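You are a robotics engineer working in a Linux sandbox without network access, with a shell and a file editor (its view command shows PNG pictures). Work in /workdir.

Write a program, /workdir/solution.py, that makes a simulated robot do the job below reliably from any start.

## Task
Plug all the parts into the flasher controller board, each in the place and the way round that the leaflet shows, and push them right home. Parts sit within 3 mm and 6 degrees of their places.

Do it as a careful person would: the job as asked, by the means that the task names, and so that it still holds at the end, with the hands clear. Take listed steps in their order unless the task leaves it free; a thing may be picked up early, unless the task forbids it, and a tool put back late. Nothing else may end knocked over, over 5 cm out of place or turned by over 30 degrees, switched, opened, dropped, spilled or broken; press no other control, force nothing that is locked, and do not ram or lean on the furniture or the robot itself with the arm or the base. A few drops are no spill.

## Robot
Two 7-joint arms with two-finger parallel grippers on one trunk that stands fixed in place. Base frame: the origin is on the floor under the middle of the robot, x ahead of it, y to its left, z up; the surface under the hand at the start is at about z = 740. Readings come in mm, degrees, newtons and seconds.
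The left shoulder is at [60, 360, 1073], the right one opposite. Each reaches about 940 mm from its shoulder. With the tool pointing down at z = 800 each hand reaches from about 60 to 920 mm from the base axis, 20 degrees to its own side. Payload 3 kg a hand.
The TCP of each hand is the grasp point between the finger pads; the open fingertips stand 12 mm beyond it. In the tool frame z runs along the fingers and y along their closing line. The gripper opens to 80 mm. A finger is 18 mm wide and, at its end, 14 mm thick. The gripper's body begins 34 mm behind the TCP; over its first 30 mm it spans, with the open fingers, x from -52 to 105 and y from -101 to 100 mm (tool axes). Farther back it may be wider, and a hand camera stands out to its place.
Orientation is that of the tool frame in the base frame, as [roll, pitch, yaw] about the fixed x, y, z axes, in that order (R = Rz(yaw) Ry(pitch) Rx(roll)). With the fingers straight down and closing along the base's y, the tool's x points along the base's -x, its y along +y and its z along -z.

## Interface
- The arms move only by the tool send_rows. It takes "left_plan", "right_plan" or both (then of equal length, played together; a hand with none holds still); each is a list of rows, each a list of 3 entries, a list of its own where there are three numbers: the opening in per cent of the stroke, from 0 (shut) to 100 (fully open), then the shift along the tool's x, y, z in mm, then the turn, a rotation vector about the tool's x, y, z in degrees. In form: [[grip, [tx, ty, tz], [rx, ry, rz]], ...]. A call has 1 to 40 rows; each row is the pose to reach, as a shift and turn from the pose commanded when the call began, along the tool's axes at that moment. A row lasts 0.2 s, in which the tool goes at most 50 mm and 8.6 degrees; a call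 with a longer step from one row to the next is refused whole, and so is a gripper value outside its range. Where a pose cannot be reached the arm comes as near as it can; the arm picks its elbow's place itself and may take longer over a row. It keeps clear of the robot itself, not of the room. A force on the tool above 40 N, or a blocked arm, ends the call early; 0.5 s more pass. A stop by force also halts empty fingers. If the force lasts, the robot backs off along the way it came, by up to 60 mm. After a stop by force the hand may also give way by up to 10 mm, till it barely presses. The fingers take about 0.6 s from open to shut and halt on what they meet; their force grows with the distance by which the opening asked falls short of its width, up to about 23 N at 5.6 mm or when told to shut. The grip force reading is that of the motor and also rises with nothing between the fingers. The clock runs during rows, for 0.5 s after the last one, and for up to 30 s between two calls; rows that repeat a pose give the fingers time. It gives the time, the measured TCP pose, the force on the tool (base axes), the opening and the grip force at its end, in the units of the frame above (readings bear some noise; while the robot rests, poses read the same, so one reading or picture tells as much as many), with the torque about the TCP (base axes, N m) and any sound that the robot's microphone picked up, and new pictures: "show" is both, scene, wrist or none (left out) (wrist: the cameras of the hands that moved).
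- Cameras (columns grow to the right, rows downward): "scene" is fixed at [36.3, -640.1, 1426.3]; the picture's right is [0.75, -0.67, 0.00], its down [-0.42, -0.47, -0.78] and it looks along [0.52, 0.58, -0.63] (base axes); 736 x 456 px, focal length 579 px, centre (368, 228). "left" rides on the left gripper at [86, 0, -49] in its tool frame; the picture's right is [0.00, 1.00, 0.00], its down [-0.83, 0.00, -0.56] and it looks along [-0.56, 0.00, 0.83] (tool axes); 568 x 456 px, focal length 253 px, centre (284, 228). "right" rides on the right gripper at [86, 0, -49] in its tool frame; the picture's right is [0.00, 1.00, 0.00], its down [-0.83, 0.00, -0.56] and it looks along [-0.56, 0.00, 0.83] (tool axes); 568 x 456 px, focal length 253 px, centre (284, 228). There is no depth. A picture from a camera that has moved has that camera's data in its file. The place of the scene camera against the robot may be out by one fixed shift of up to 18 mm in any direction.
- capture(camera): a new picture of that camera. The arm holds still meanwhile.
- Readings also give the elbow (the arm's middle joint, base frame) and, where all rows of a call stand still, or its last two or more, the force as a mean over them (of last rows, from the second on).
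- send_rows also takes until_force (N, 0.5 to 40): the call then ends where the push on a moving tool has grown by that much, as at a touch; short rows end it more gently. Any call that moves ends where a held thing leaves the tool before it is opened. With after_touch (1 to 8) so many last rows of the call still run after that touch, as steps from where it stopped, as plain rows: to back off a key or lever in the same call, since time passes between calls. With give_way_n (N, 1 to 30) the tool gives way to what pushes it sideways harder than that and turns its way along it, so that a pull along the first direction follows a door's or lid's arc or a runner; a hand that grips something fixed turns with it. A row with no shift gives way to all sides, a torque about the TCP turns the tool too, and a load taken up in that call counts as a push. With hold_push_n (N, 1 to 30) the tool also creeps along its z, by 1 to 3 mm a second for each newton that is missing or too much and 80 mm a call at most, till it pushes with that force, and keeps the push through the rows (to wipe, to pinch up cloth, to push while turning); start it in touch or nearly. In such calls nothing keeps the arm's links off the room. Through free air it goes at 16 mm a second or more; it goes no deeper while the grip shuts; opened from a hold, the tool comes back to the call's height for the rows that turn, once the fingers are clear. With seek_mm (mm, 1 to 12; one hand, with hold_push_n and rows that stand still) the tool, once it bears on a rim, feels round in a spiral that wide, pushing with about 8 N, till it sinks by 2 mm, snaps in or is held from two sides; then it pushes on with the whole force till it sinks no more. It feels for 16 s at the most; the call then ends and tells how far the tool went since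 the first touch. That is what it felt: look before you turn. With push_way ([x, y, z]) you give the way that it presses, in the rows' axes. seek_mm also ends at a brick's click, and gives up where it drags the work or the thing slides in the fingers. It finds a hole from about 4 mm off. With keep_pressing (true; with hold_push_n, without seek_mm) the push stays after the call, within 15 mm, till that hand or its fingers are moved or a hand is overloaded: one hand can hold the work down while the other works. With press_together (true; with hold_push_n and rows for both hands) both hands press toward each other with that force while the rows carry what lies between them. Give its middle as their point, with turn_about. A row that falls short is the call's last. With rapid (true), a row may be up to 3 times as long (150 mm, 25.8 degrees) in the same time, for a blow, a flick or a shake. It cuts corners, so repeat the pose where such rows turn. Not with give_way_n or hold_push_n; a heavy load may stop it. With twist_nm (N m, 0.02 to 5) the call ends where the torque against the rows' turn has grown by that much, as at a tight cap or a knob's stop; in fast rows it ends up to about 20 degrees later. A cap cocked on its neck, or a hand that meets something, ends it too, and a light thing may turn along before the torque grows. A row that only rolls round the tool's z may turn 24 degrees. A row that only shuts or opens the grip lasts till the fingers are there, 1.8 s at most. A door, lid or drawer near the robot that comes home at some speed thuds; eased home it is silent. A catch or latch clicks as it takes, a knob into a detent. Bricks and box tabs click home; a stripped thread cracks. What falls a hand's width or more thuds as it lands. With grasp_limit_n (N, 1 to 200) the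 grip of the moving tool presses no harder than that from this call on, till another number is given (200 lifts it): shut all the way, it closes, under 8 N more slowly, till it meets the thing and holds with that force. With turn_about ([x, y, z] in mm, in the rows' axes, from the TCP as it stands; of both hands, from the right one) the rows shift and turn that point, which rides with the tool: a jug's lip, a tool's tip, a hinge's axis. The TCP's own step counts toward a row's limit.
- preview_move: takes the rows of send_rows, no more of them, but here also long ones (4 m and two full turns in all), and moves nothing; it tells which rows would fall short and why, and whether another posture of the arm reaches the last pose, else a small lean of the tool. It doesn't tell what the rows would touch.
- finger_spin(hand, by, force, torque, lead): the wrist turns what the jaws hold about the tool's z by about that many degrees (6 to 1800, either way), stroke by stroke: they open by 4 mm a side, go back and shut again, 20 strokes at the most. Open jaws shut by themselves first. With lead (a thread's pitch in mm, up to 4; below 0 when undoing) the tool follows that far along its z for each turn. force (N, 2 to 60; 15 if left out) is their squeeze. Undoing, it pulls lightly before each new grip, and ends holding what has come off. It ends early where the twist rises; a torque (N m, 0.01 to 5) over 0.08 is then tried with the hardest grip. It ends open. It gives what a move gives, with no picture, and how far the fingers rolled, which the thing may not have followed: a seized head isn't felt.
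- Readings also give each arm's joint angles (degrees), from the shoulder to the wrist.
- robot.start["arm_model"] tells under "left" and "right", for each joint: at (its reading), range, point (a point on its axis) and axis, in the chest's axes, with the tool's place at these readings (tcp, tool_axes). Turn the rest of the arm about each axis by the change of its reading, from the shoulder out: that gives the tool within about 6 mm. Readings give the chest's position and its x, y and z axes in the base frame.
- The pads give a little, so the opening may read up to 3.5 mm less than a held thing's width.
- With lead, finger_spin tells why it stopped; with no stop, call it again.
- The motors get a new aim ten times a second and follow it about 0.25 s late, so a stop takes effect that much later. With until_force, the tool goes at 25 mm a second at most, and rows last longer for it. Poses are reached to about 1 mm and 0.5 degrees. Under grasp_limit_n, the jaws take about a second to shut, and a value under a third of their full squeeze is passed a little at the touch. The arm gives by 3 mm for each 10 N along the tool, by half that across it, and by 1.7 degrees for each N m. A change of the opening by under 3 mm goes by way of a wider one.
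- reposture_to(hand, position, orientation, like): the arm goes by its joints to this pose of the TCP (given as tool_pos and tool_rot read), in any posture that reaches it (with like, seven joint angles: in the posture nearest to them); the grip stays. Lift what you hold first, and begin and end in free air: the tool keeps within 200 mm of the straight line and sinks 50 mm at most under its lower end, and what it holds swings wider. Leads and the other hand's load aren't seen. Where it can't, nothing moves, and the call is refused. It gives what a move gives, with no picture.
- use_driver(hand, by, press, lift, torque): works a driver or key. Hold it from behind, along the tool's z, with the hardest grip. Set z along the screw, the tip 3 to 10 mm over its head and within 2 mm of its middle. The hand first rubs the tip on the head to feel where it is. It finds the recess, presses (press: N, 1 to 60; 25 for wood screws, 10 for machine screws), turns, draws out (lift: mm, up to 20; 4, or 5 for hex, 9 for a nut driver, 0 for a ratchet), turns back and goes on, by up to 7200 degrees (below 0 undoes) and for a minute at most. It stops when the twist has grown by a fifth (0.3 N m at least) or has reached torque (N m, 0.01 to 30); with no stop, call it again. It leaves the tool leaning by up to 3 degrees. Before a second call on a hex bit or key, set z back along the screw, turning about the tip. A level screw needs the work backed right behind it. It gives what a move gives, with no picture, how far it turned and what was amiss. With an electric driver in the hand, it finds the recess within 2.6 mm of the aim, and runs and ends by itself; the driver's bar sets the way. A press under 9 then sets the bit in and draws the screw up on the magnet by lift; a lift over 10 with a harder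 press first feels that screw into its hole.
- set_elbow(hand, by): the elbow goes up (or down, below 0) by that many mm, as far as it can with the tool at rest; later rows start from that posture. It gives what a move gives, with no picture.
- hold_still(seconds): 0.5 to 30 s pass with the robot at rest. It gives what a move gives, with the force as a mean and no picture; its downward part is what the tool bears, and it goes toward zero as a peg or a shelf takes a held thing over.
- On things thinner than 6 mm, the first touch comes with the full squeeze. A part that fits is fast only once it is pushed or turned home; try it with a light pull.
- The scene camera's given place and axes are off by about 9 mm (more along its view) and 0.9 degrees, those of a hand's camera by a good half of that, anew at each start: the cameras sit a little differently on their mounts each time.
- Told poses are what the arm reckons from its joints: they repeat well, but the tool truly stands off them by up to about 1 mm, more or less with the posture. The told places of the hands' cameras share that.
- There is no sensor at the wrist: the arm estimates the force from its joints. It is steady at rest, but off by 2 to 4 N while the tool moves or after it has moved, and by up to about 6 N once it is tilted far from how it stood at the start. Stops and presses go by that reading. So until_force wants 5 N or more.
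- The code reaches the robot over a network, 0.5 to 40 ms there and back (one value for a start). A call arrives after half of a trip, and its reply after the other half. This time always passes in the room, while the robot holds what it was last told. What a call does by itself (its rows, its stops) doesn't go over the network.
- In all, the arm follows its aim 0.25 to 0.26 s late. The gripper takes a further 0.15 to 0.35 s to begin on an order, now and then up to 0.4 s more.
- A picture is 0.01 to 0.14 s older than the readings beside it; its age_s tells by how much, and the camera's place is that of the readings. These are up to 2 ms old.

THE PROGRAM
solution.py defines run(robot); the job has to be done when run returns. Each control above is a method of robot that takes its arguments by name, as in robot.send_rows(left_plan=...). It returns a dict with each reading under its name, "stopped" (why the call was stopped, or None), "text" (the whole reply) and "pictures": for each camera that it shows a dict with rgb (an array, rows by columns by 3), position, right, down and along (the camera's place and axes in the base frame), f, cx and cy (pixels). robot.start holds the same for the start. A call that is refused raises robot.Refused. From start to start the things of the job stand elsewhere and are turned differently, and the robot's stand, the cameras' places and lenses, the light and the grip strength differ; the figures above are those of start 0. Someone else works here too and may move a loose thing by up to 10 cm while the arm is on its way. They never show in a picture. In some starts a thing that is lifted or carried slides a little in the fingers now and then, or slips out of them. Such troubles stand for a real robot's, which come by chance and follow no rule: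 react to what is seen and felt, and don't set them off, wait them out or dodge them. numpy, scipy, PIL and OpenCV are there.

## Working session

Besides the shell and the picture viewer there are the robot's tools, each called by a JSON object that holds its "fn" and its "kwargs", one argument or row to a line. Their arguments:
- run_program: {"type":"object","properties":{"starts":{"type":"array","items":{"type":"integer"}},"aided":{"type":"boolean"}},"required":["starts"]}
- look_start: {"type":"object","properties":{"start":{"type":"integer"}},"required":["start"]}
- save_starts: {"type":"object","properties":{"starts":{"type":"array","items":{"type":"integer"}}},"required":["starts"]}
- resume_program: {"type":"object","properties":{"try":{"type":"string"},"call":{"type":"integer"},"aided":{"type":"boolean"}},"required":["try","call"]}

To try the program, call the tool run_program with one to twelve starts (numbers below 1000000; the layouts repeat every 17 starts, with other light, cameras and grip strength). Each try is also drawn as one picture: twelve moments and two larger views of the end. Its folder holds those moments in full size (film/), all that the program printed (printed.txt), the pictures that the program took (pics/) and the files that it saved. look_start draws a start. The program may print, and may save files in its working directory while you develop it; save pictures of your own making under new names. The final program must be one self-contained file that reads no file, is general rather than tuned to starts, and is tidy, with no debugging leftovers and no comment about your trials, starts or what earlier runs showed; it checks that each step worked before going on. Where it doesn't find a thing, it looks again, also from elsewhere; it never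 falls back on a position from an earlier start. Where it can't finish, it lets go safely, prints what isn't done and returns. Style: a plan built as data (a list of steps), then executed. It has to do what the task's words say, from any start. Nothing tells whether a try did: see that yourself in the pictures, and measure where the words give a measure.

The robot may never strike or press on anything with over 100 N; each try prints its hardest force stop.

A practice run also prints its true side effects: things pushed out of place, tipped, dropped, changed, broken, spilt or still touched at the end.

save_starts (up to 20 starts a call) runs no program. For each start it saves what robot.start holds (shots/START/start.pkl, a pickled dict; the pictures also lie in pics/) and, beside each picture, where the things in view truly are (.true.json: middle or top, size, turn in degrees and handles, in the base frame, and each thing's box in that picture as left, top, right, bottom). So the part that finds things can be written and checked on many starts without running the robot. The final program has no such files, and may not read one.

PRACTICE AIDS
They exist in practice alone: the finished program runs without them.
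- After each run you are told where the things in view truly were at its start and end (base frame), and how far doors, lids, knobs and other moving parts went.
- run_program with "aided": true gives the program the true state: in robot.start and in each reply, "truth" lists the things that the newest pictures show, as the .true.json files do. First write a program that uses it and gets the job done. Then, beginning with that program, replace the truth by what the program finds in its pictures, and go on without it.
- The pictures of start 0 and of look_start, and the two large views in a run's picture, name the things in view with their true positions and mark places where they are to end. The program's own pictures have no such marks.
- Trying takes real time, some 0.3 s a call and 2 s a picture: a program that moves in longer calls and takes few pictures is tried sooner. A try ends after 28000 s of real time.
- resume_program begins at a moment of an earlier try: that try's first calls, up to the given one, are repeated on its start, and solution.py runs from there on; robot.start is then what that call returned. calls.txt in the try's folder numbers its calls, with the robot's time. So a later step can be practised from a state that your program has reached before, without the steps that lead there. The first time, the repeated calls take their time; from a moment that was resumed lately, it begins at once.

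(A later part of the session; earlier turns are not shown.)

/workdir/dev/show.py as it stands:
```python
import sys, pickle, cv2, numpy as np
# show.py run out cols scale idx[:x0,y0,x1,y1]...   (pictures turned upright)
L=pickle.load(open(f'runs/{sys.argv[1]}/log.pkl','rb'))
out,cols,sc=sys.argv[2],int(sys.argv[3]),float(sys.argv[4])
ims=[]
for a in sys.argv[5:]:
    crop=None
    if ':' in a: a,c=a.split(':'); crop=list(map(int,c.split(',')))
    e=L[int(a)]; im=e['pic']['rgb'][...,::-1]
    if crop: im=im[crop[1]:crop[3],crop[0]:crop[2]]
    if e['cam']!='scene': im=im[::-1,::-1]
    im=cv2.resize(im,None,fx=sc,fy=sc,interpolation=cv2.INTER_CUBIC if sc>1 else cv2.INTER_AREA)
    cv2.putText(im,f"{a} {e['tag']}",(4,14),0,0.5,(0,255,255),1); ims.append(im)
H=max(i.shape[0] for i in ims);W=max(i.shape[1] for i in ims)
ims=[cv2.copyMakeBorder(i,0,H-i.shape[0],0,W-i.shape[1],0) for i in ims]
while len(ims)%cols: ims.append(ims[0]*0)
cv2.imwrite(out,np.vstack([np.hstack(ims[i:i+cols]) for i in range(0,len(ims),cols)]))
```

View /workdir/tmp/a.png

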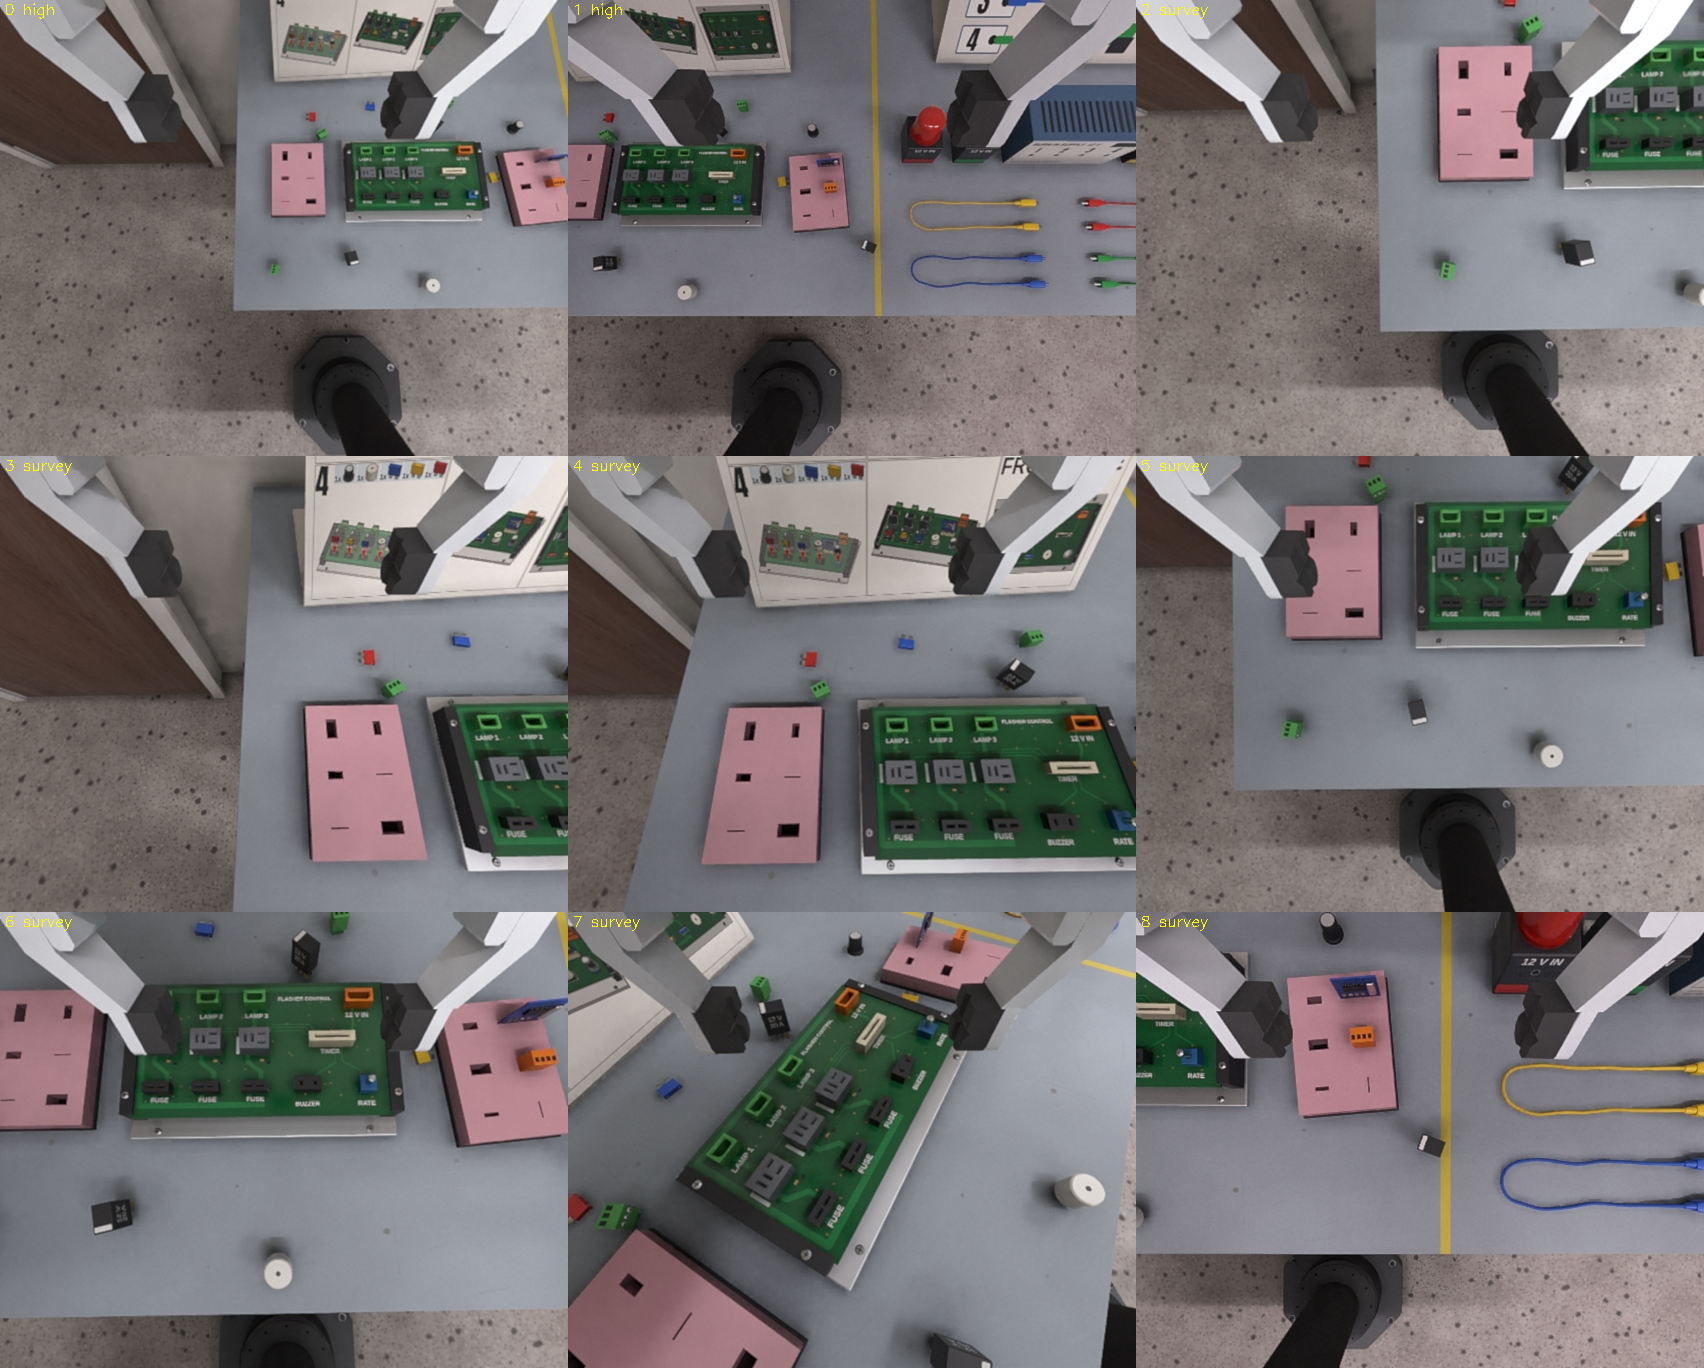

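{"fn": "run_program", "kwargs": {
  "starts": [9,10,11,12,13,14,15,16],
  "aided": true
}}

```text
start 9: the program ran to its end; ended at 35 s after 30 calls; force stops 0; side effects: none; picture: runs/007_start9/film.png
truly, at the start (base frame, mm): relay middle [485.0, 197.0, 758.0], turned -66.0 degrees; red fuse middle [439.0, 166.0, 742.0], turned 13.0 degrees; green terminal plug middle [570.0, 374.0, 751.0], turned 85.0 degrees; relay middle [524.0, 111.0, 758.0], turned 176.0 degrees; yellow fuse middle [499.0, -79.0, 742.0], turned -53.0 degrees; green terminal plug middle [717.0, 228.0, 748.0], turned -84.0 degrees; relay middle [452.0, -13.0, 758.0], turned -66.0 degrees; blue fuse middle [437.0, 226.0, 742.0], turned -36.0 degrees; green terminal plug middle [755.0, -133.0, 751.0], turned 86.0 degrees; orange terminal plug middle [709.0, -235.0, 751.0], turned -127.0 degrees; timer card middle [675.0, -165.0, 769.0], turned -90.0 degrees; buzzer middle [814.0, -19.0, 752.0], turned 104.0 degrees; black knob middle [753.0, 154.0, 749.0], turned -125.0 degrees; parts holder middle [633.0, -142.0, 748.0], turned -90.0 degrees; parts holder middle [683.0, 319.0, 748.0], turned -91.0 degrees; yellow lead middle [573.0, -413.0, 742.0]
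truly, at the end (base frame, mm): relay middle [485.0, 197.0, 758.0], turned -66.0 degrees; red fuse middle [439.0, 166.0, 742.0], turned 13.0 degrees; green terminal plug middle [570.0, 374.0, 751.0], turned 85.0 degrees; relay middle [524.0, 111.0, 758.0], turned 176.0 degrees; yellow fuse middle [499.0, -79.0, 742.0], turned -53.0 degrees; green terminal plug middle [717.0, 228.0, 748.0], turned -84.0 degrees; relay middle [452.0, -13.0, 758.0], turned -66.0 degrees; blue fuse middle [437.0, 226.0, 742.0], turned -36.0 degrees; green terminal plug middle [755.0, -133.0, 751.0], turned 86.0 degrees; orange terminal plug middle [709.0, -235.0, 751.0], turned -127.0 degrees; timer card middle [675.0, -165.0, 769.0], turned -90.0 degrees; buzzer middle [814.0, -19.0, 752.0], turned 104.0 degrees; black knob middle [753.0, 154.0, 749.0], turned -125.0 degrees; blue plug middle [451.0, -534.0, 746.0], turned 97.0 degrees; blue plug middle [495.0, -534.0, 746.0], turned 100.0 degrees; yellow plug middle [551.0, -534.0, 746.0], turned 103.0 degrees
658.0 88.5

start 10: the program ran to its end; ended at 36 s after 30 calls; force stops 0; side effects: none; picture: runs/007_start10/film.png
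truly, at the start (base frame, mm): relay middle [520.0, -60.0, 758.0], turned 178.0 degrees; red fuse middle [773.0, -131.0, 742.0], turned 87.0 degrees; green terminal plug middle [447.0, 43.0, 751.0], turned -136.0 degrees; relay middle [545.0, 258.0, 758.0], turned 21.0 degrees; yellow fuse middle [398.0, -292.0, 742.0], turned 13.0 degrees; green terminal plug middle [679.0, 116.0, 747.0], turned -33.0 degrees; relay middle [472.0, -18.0, 758.0], turned 171.0 degrees; blue fuse middle [526.0, 121.0, 742.0], turned -67.0 degrees; green terminal plug middle [597.0, -174.0, 751.0], turned -77.0 degrees; orange terminal plug middle [674.0, -287.0, 760.0], turned 83.0 degrees; timer card middle [716.0, -293.0, 769.0], turned -97.0 degrees; buzzer middle [439.0, -203.0, 752.0], turned 22.0 degrees; black knob middle [530.0, -182.0, 749.0], turned 12.0 degrees; parts holder middle [633.0, 182.0, 748.0], turned -90.0 degrees; parts holder middle [677.0, -265.0, 748.0], turned -97.0 degrees; leaflet middle [945.0, -49.0, 873.0], turned -85.0 degrees
truly, at the end (base frame, mm): relay middle [520.0, -60.0, 758.0], turned 178.0 degrees; red fuse middle [773.0, -131.0, 742.0], turned 87.0 degrees; green terminal plug middle [447.0, 43.0, 751.0], turned -136.0 degrees; relay middle [545.0, 258.0, 758.0], turned 21.0 degrees; yellow fuse middle [398.0, -292.0, 742.0], turned 13.0 degrees; green terminal plug middle [679.0, 116.0, 747.0], turned -33.0 degrees; relay middle [472.0, -18.0, 758.0], turned 171.0 degrees; blue fuse middle [526.0, 121.0, 742.0], turned -67.0 degrees; green terminal plug middle [597.0, -174.0, 751.0], turned -77.0 degrees; orange terminal plug middle [674.0, -287.0, 760.0], turned 83.0 degrees; timer card middle [716.0, -293.0, 769.0], turned -97.0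 degrees; buzzer middle [439.0, -203.0, 752.0], turned 22.0 degrees; black knob middle [530.0, -182.0, 749.0], turned 12.0 degrees; blue plug middle [451.0, -634.0, 746.0], turned 97.0 degrees; blue lead middle [473.0, -513.0, 742.0]; blue plug middle [495.0, -634.0, 746.0], turned 100.0 degrees
655.0 -41.5

start 11: the program ran to its end; ended at 34 s after 30 calls; force stops 0; side effects: none; picture: runs/007_start11/film.png
truly, at the start (base frame, mm): relay middle [521.0, 189.0, 758.0], turned 119.0 degrees; red fuse middle [839.0, 310.0, 742.0], turned 163.0 degrees; green terminal plug middle [777.0, 253.0, 747.0], turned -99.0 degrees; relay middle [540.0, 0.0, 758.0], turned 11.0 degrees; yellow fuse middle [805.0, -32.0, 742.0], turned -144.0 degrees; green terminal plug middle [832.0, 200.0, 751.0], turned -13.0 degrees; relay middle [775.0, -151.0, 758.0], turned 36.0 degrees; blue fuse middle [577.0, 167.0, 742.0], turned 79.0 degrees; green terminal plug middle [750.0, -280.0, 751.0], turned -89.0 degrees; orange terminal plug middle [705.0, -277.0, 751.0], turned 65.0 degrees; timer card middle [709.0, -204.0, 769.0], turned -95.0 degrees; buzzer middle [518.0, -126.0, 752.0], turned -86.0 degrees; black knob middle [789.0, -210.0, 749.0], turned 71.0 degrees; parts holder middle [669.0, -177.0, 748.0], turned -95.0 degrees; parts holder middle [683.0, 232.0, 748.0], turned -90.0 degrees; blue lead middle [523.0, -463.0, 742.0]
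truly, at the end (base frame, mm): relay middle [521.0, 189.0, 758.0], turned 119.0 degrees; red fuse middle [839.0, 310.0, 742.0], turned 163.0 degrees; green terminal plug middle [777.0, 253.0, 747.0], turned -99.0 degrees; relay middle [540.0, 0.0, 758.0], turned 11.0 degrees; yellow fuse middle [805.0, -32.0, 742.0], turned -144.0 degrees; green terminal plug middle [832.0, 200.0, 751.0], turned -13.0 degrees; relay middle [775.0, -151.0, 758.0], turned 36.0 degrees; blue fuse middle [577.0, 167.0, 742.0], turned 79.0 degrees; green terminal plug middle [750.0, -280.0, 751.0], turned -89.0 degrees; orange terminal plug middle [705.0, -277.0, 751.0], turned 65.0 degrees; timer card middle [709.0, -204.0, 769.0], turned -95.0 degrees; buzzer middle [518.0, -126.0, 752.0], turned -86.0 degrees; black knob middle [789.0, -210.0, 749.0], turned 71.0 degrees; blue plug middle [501.0, -584.0, 746.0], turned 97.0 degrees; blue plug middle [545.0, -584.0, 746.0], turned 100.0 degrees; blue lead middle [523.0, -463.0, 742.0]
676.0 27.5

start 12: the program ran to its end; ended at 34 s after 30 calls; force stops 0; side effects: none; picture: runs/007_start12/film.png
truly, at the start (base frame, mm): relay middle [459.0, 47.0, 758.0], turned 19.0 degrees; red fuse middle [472.0, 316.0, 742.0], turned 102.0 degrees; green terminal plug middle [620.0, 360.0, 751.0], turned 2.0 degrees; relay middle [707.0, 145.0, 758.0], turned -46.0 degrees; yellow fuse middle [433.0, -117.0, 742.0], turned 144.0 degrees; green terminal plug middle [715.0, 257.0, 751.0], turned -137.0 degrees; relay middle [705.0, -204.0, 758.0], turned -180.0 degrees; blue fuse middle [719.0, 33.0, 742.0], turned -76.0 degrees; green terminal plug middle [563.0, -69.0, 751.0], turned -162.0 degrees;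 orange terminal plug middle [583.0, -165.0, 760.0], turned 90.0 degrees; timer card middle [625.0, -165.0, 769.0], turned -90.0 degrees; buzzer middle [692.0, -116.0, 752.0], turned -84.0 degrees; black knob middle [582.0, -236.0, 749.0], turned 128.0 degrees; yellow lead middle [523.0, -413.0, 742.0]; parts holder middle [583.0, 282.0, 748.0], turned -90.0 degrees; blue lead middle [423.0, -413.0, 742.0]
truly, at the end (base frame, mm): relay middle [459.0, 47.0, 758.0], turned 19.0 degrees; red fuse middle [472.0, 316.0, 742.0], turned 102.0 degrees; relay middle [707.0, 145.0, 758.0], turned -46.0 degrees; yellow fuse middle [433.0, -117.0, 742.0], turned 144.0 degrees; green terminal plug middle [715.0, 257.0, 751.0], turned -137.0 degrees; relay middle [705.0, -204.0, 758.0], turned -180.0 degrees; blue fuse middle [719.0, 33.0, 742.0], turned -76.0 degrees; green terminal plug middle [563.0, -69.0, 751.0], turned -162.0 degrees; orange terminal plug middle [583.0, -165.0, 760.0], turned 90.0 degrees; timer card middle [625.0, -165.0, 769.0], turned -90.0 degrees; buzzer middle [692.0, -116.0, 752.0], turned -84.0 degrees; black knob middle [582.0, -236.0, 749.0], turned 128.0 degrees; blue plug middle [401.0, -534.0, 746.0], turned 97.0 degrees; blue plug middle [445.0, -534.0, 746.0], turned 100.0 degrees; yellow plug middle [501.0, -534.0, 746.0], turned 103.0 degrees; yellow plug middle [545.0, -534.0, 746.0], turned 93.0 degrees
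583.0 70.0

start 13: the program ran to its end; ended at 34 s after 30 calls; force stops 0; side effects: none; picture: runs/007_start13/film.png
truly, at the start (base frame, mm): relay middle [604.0, 126.0, 758.0], turned -126.0 degrees; red fuse middle [337.0, 47.0, 742.0], turned -65.0 degrees; green terminal plug middle [497.0, 337.0, 760.0], turned -85.0 degrees; relay middle [599.0, 187.0, 758.0], turned 161.0 degrees; yellow fuse middle [319.0, -6.0, 742.0], turned 110.0 degrees; green terminal plug middle [632.0, 240.0, 751.0], turned 137.0 degrees; relay middle [561.0, -91.0, 758.0], turned -153.0 degrees; blue fuse middle [602.0, 80.0, 742.0], turned -74.0 degrees; green terminal plug middle [608.0, -73.0, 751.0], turned 34.0 degrees; timer card middle [451.0, -164.0, 769.0], turned -90.0 degrees; buzzer middle [589.0, 20.0, 752.0], turned 117.0 degrees; black knob middle [307.0, 95.0, 749.0], turned -139.0 degrees; parts holder middle [499.0, 314.0, 748.0], turned -85.0 degrees; leaflet middle [768.0, -16.0, 873.0], turned -99.0 degrees; parts holder middle [409.0, -142.0, 748.0], turned -90.0 degrees
truly, at the end (base frame, mm): relay middle [604.0, 126.0, 758.0], turned -126.0 degrees; red fuse middle [337.0, 47.0, 742.0], turned -65.0 degrees; green terminal plug middle [497.0, 337.0, 760.0], turned -85.0 degrees; relay middle [599.0, 187.0, 758.0], turned 161.0 degrees; yellow fuse middle [319.0, -6.0, 742.0], turned 110.0 degrees; green terminal plug middle [632.0, 240.0, 751.0], turned 137.0 degrees; relay middle [561.0, -91.0, 758.0], turned -153.0 degrees; blue fuse middle [602.0, 80.0, 742.0], turned -74.0 degrees; green terminal plug middle [608.0, -73.0, 751.0], turned 34.0 degrees; orange terminal plug middle [315.0, -277.0, 751.0],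 turned -73.0 degrees; timer card middle [451.0, -164.0, 769.0], turned -90.0 degrees; buzzer middle [589.0, 20.0, 752.0], turned 117.0 degrees; black knob middle [307.0, 95.0, 749.0], turned -139.0 degrees; yellow plug middle [401.0, -534.0, 746.0], turned 103.0 degrees; yellow plug middle [445.0, -534.0, 746.0], turned 93.0 degrees; blue plug middle [345.0, -534.0, 746.0], turned 100.0 degrees
454.0 86.0

start 14: the program ran to its end; ended at 34 s after 30 calls; force stops 0; side effects: none; picture: runs/007_start14/film.png
truly, at the start (base frame, mm): relay middle [456.0, 5.0, 758.0], turned -104.0 degrees; red fuse middle [504.0, -84.0, 742.0], turned -94.0 degrees; green terminal plug middle [484.0, 257.0, 751.0], turned -110.0 degrees; relay middle [504.0, 55.0, 758.0], turned 78.0 degrees; yellow fuse middle [495.0, -186.0, 742.0], turned -89.0 degrees; green terminal plug middle [734.0, 197.0, 747.0], turned 84.0 degrees; relay middle [772.0, -35.0, 758.0], turned -25.0 degrees; blue fuse middle [755.0, 142.0, 742.0], turned 128.0 degrees; green terminal plug middle [726.0, -268.0, 751.0], turned 68.0 degrees; orange terminal plug middle [622.0, -271.0, 760.0], turned 83.0 degrees; timer card middle [664.0, -275.0, 769.0], turned -97.0 degrees; buzzer middle [760.0, -121.0, 752.0], turned -132.0 degrees; black knob middle [626.0, -345.0, 749.0], turned -36.0 degrees; parts holder middle [633.0, 182.0, 748.0], turned -90.0 degrees; blue lead middle [473.0, -513.0, 742.0]; parts holder middle [625.0, -248.0, 748.0], turned -97.0 degrees
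truly, at the end (base frame, mm): relay middle [456.0, 5.0, 758.0], turned -104.0 degrees; red fuse middle [504.0, -84.0, 742.0], turned -94.0 degrees; green terminal plug middle [484.0, 257.0, 751.0], turned -110.0 degrees; relay middle [504.0, 55.0, 758.0], turned 78.0 degrees; yellow fuse middle [495.0, -186.0, 742.0], turned -89.0 degrees; green terminal plug middle [734.0, 197.0, 747.0], turned 84.0 degrees; relay middle [772.0, -35.0, 758.0], turned -25.0 degrees; blue fuse middle [755.0, 142.0, 742.0], turned 128.0 degrees; green terminal plug middle [726.0, -268.0, 751.0], turned 68.0 degrees; orange terminal plug middle [622.0, -271.0, 760.0], turned 83.0 degrees; timer card middle [664.0, -275.0, 769.0], turned -97.0 degrees; buzzer middle [760.0, -121.0, 752.0], turned -132.0 degrees; black knob middle [626.0, -345.0, 749.0], turned -36.0 degrees; blue plug middle [451.0, -634.0, 746.0], turned 97.0 degrees; blue lead middle [473.0, -513.0, 742.0]; blue plug middle [495.0, -634.0, 746.0], turned 100.0 degrees
629.0 -33.0

start 15: the program ran to its end; ended at 35 s after 30 calls; force stops 0; side effects: none; picture: runs/007_start15/film.png
truly, at the start (base frame, mm): relay middle [481.0, 225.0, 758.0], turned 75.0 degrees; red fuse middle [421.0, 55.0, 742.0], turned 171.0 degrees; green terminal plug middle [591.0, 254.0, 760.0], turned -86.0 degrees; relay middle [729.0, 13.0, 758.0], turned -27.0 degrees; yellow fuse middle [466.0, 12.0, 742.0], turned -151.0 degrees; green terminal plug middle [697.0, 85.0, 751.0], turned -91.0 degrees; relay middle [701.0, 140.0, 758.0], turned -58.0 degrees; blue fuse middle [568.0, 334.0, 742.0], turned -36.0 degrees; green terminal plug middle [730.0, -211.0, 751.0], turned -149.0 degrees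; orange terminal plug middle [699.0, -286.0, 751.0], turned 130.0 degrees; timer card middle [639.0, -216.0, 769.0], turned -91.0 degrees; buzzer middle [426.0, -36.0, 752.0], turned -52.0 degrees; black knob middle [444.0, -169.0, 749.0], turned -155.0 degrees; parts holder middle [593.0, 231.0, 748.0], turned -86.0 degrees; parts holder middle [598.0, -192.0, 748.0], turned -91.0 degrees; blue lead middle [423.0, -462.0, 742.0]
truly, at the end (base frame, mm): relay middle [481.0, 225.0, 758.0], turned 75.0 degrees; red fuse middle [421.0, 55.0, 742.0], turned 171.0 degrees; green terminal plug middle [591.0, 254.0, 760.0], turned -86.0 degrees; relay middle [729.0, 13.0, 758.0], turned -27.0 degrees; yellow fuse middle [466.0, 12.0, 742.0], turned -151.0 degrees; green terminal plug middle [697.0, 85.0, 751.0], turned -91.0 degrees; relay middle [701.0, 140.0, 758.0], turned -58.0 degrees; blue fuse middle [568.0, 334.0, 742.0], turned -36.0 degrees; green terminal plug middle [730.0, -211.0, 751.0], turned -149.0 degrees; orange terminal plug middle [699.0, -286.0, 751.0], turned 130.0 degrees; timer card middle [639.0, -216.0, 769.0], turned -91.0 degrees; buzzer middle [426.0, -36.0, 752.0], turned -52.0 degrees; black knob middle [444.0, -169.0, 749.0], turned -155.0 degrees; blue plug middle [401.0, -584.0, 746.0], turned 97.0 degrees; blue plug middle [445.0, -584.0, 746.0], turned 100.0 degrees; yellow plug middle [501.0, -584.0, 746.0], turned 103.0 degrees
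595.5 19.5

start 16: the program ran to its end; ended at 34 s after 30 calls; force stops 0; side effects: none; picture: runs/007_start16/film.png
truly, at the start (base frame, mm): relay middle [677.0, 159.0, 758.0], turned 32.0 degrees; red fuse middle [449.0, 64.0, 742.0], turned 29.0 degrees; green terminal plug middle [506.0, 207.0, 751.0], turned 165.0 degrees; relay middle [514.0, 45.0, 758.0], turned -165.0 degrees; yellow fuse middle [529.0, -267.0, 742.0], turned 75.0 degrees; green terminal plug middle [772.0, 202.0, 751.0], turned 68.0 degrees; relay middle [753.0, -124.0, 758.0], turned 130.0 degrees; blue fuse middle [509.0, 137.0, 742.0], turned -25.0 degrees; green terminal plug middle [708.0, -57.0, 757.0], turned 101.0 degrees; orange terminal plug middle [750.0, -13.0, 751.0], turned 26.0 degrees; timer card middle [686.0, -223.0, 769.0], turned -84.0 degrees; buzzer middle [519.0, -175.0, 752.0], turned -29.0 degrees; black knob middle [491.0, -59.0, 749.0], turned -102.0 degrees; parts holder middle [642.0, -204.0, 748.0], turned -84.0 degrees; parts holder middle [633.0, 232.0, 748.0], turned -90.0 degrees; blue lead middle [473.0, -462.0, 742.0]
truly, at the end (base frame, mm): relay middle [677.0, 159.0, 758.0], turned 32.0 degrees; red fuse middle [449.0, 64.0, 742.0], turned 29.0 degrees; green terminal plug middle [506.0, 207.0, 751.0], turned 165.0 degrees; relay middle [514.0, 45.0, 758.0], turned -165.0 degrees; yellow fuse middle [529.0, -267.0, 742.0], turned 75.0 degrees; green terminal plug middle [772.0, 202.0, 751.0], turned 68.0 degrees; relay middle [753.0, -124.0, 758.0], turned 130.0 degrees; blue fuse middle [509.0, 137.0, 742.0], turned -25.0 degrees; green terminal plug middle [708.0, -57.0, 757.0], turned 101.0 degrees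; orange terminal plug middle [750.0, -13.0, 751.0], turned 26.0 degrees; timer card middle [686.0, -223.0, 769.0], turned -84.0 degrees; buzzer middle [519.0, -175.0, 752.0], turned -29.0 degrees; black knob middle [491.0, -59.0, 749.0], turned -102.0 degrees; blue plug middle [451.0, -584.0, 746.0], turned 97.0 degrees; blue plug middle [495.0, -584.0, 746.0], turned 100.0 degrees; blue lead middle [473.0, -462.0, 742.0]
637.5 14.0
```

```bash
cd /workdir && python3 - <<'E'
import pickle
L=pickle.load(open('runs/004_start0/log.pkl','rb'))
print([(i,e['tag']) for i,e in enumerate(L)][25:])
print(L[30]['truth'][:2] if L[30]['truth'] else None)
print({k:(v if k!='rgb' else v.shape) for k,v in L[30]['pic'].items()})
print(L[30]['state'].keys())
E
python3 dev/show.py 005_start0 tmp/a.png 5 1.5 $(for b in 5 15 25 35; do for k in 0 1 3 7 8; do echo $((b+k)):170,200,400,420; done; done)
```

```text
[(25, 'board'), (26, 'board'), (27, 'orange'), (28, 'orange'), (29, 'orange'), (30, 'orange'), (31, 'orange'), (32, 'orange'), (33, 'yellow'), (34, 'yellow'), (35, 'yellow'), (36, 'yellow'), (37, 'buzzer'), (38, 'buzzer'), (39, 'buzzer'), (40, 'buzzer'), (41, 'buzzer'), (42, 'buzzer'), (43, 'relay'), (44, 'relay'), (45, 'relay'), (46, 'relay'), (47, 'relay'), (48, 'relay'), (49, 'relay'), (50, 'relay'), (51, 'knob'), (52, 'knob'), (53, 'knob'), (54, 'knob'), (55, 'green'), (56, 'green'), (57, 'green'), (58, 'green'), (59, 'timer'), (60, 'timer'), (61, 'timer'), (62, 'timer'), (63, 'timer'), (64, 'timer'), (65, 'hand'), (66, 'hand'), (67, ''), (68, 'hand'), (69, 'hand'), (70, ''), (71, 'hand'), (72, 'hand'), (73, '')]
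None
{'position': array([ 416.9, -387.7,  871.3]), 'right': array([-1.    ,  0.0012, -0.0039]), 'down': array([9.000e-04, 9.971e-01, 7.520e-02]), 'along': array([ 0.004 ,  0.0752, -0.9971]), 'f': 252.8, 'cx': 284.0, 'cy': 228.0, 'age_s': 0.104, 'rgb': (456, 568, 3)}
dict_keys(['stopped', 'text', 'time_s', 'left_tool_pos', 'left_tool_rot', 'left_wrist_force', 'left_wrist_torque', 'left_width', 'left_grasp_force', 'left_joint angles', 'left_elbow', 'right_tool_pos', 'right_tool_rot', 'right_wrist_force', 'right_wrist_torque', 'right_width', 'right_grasp_force', 'right_joint angles', 'right_elbow', "right joints allow a turn about the tool's z of", 'chest position', 'chest axes'])
```

View /workdir/tmp/a.png

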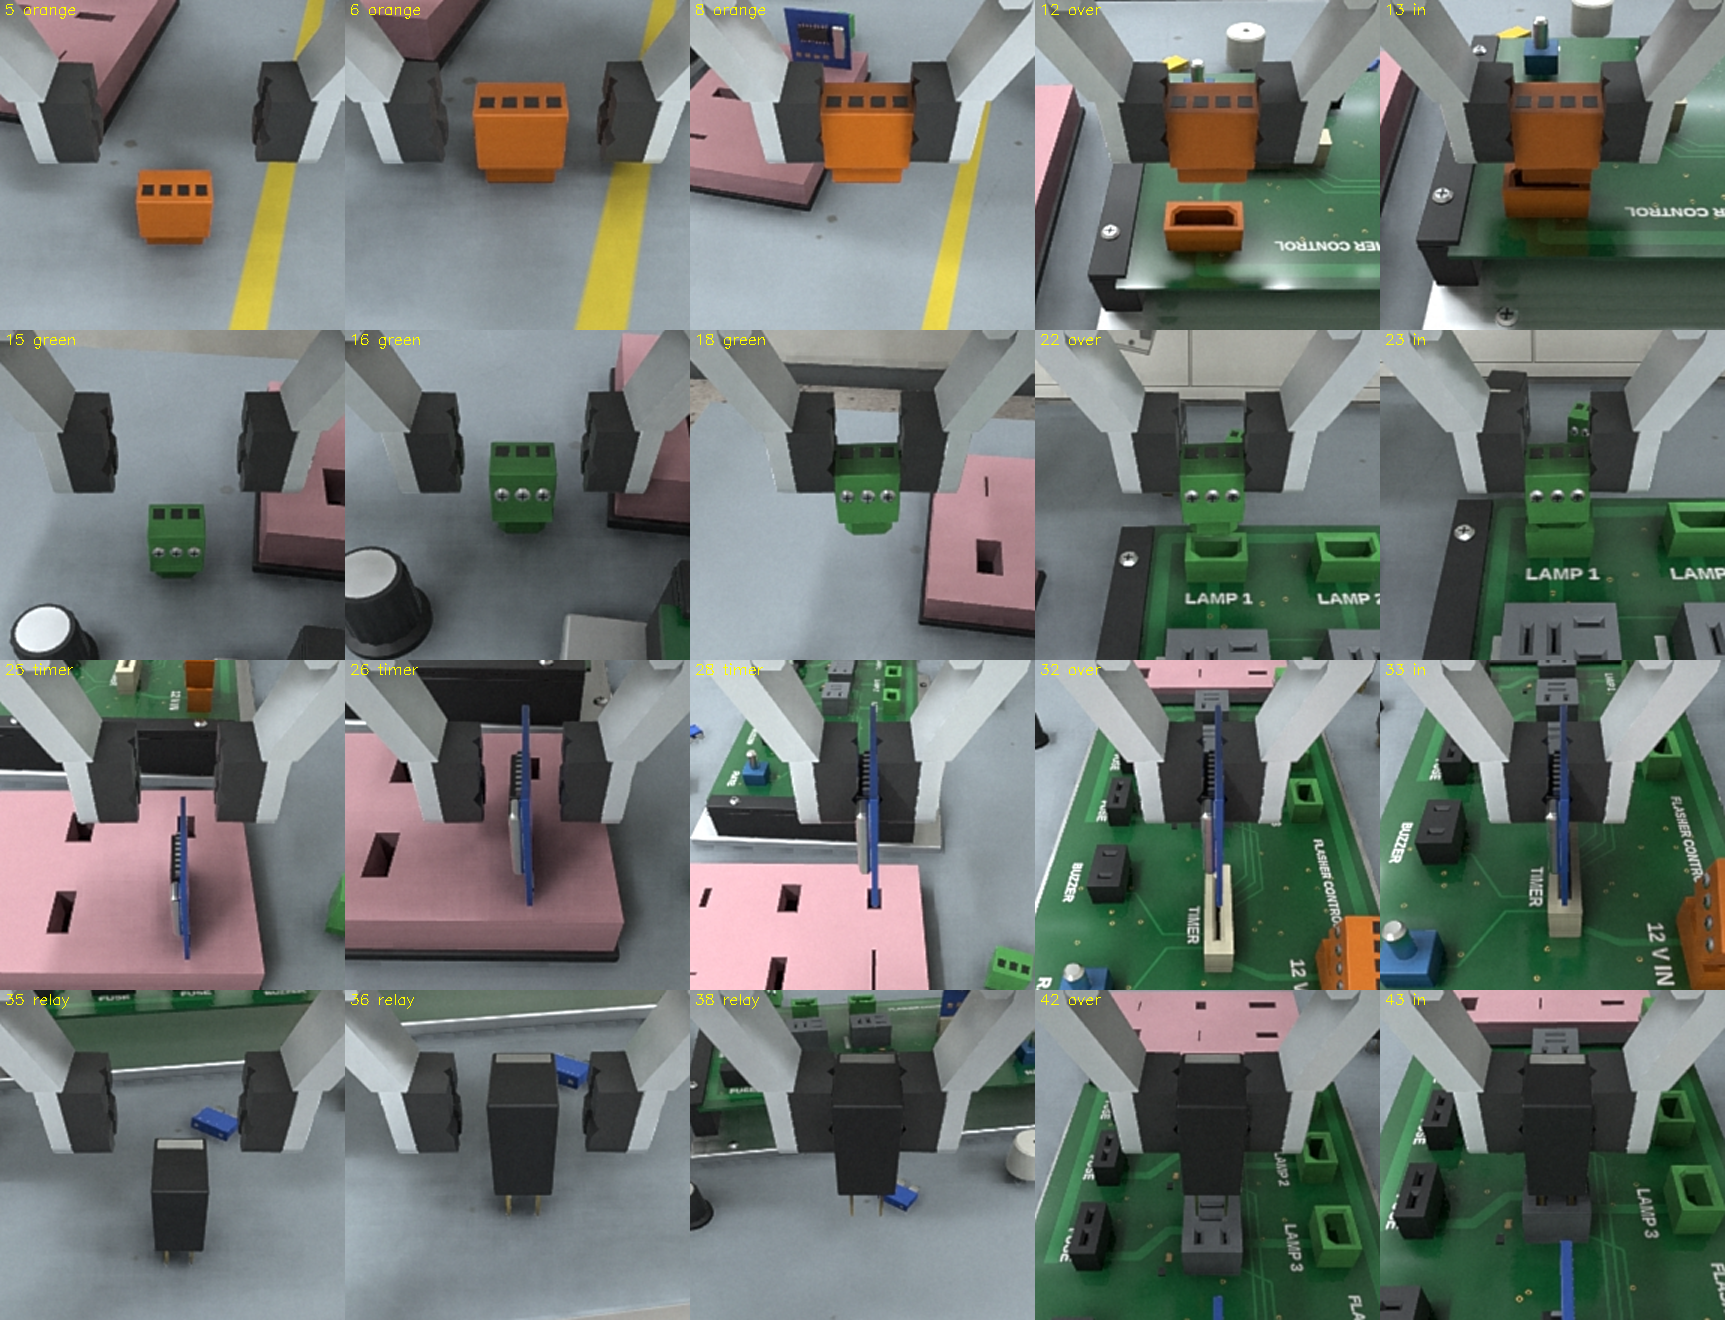

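```bash
cd /workdir && python3 dev/show.py 005_start0 tmp/a.png 6 2 $(for b in 5 15 25 35 45 55; do for k in 4 5 6; do echo $((b+k)):214,280,354,420; done; done) 45:214,230,354,370 46:214,280,354,420 48:214,280,354,420 52:214,260,354,400 55:214,230,354,370 56:214,280,354,420; python3 dev/show.py 004_start0 tmp/b.png 8 1.6 $(for i in $(seq 27 64); do echo $i:219,163,349,293; done)
```

```text
(no output)
```

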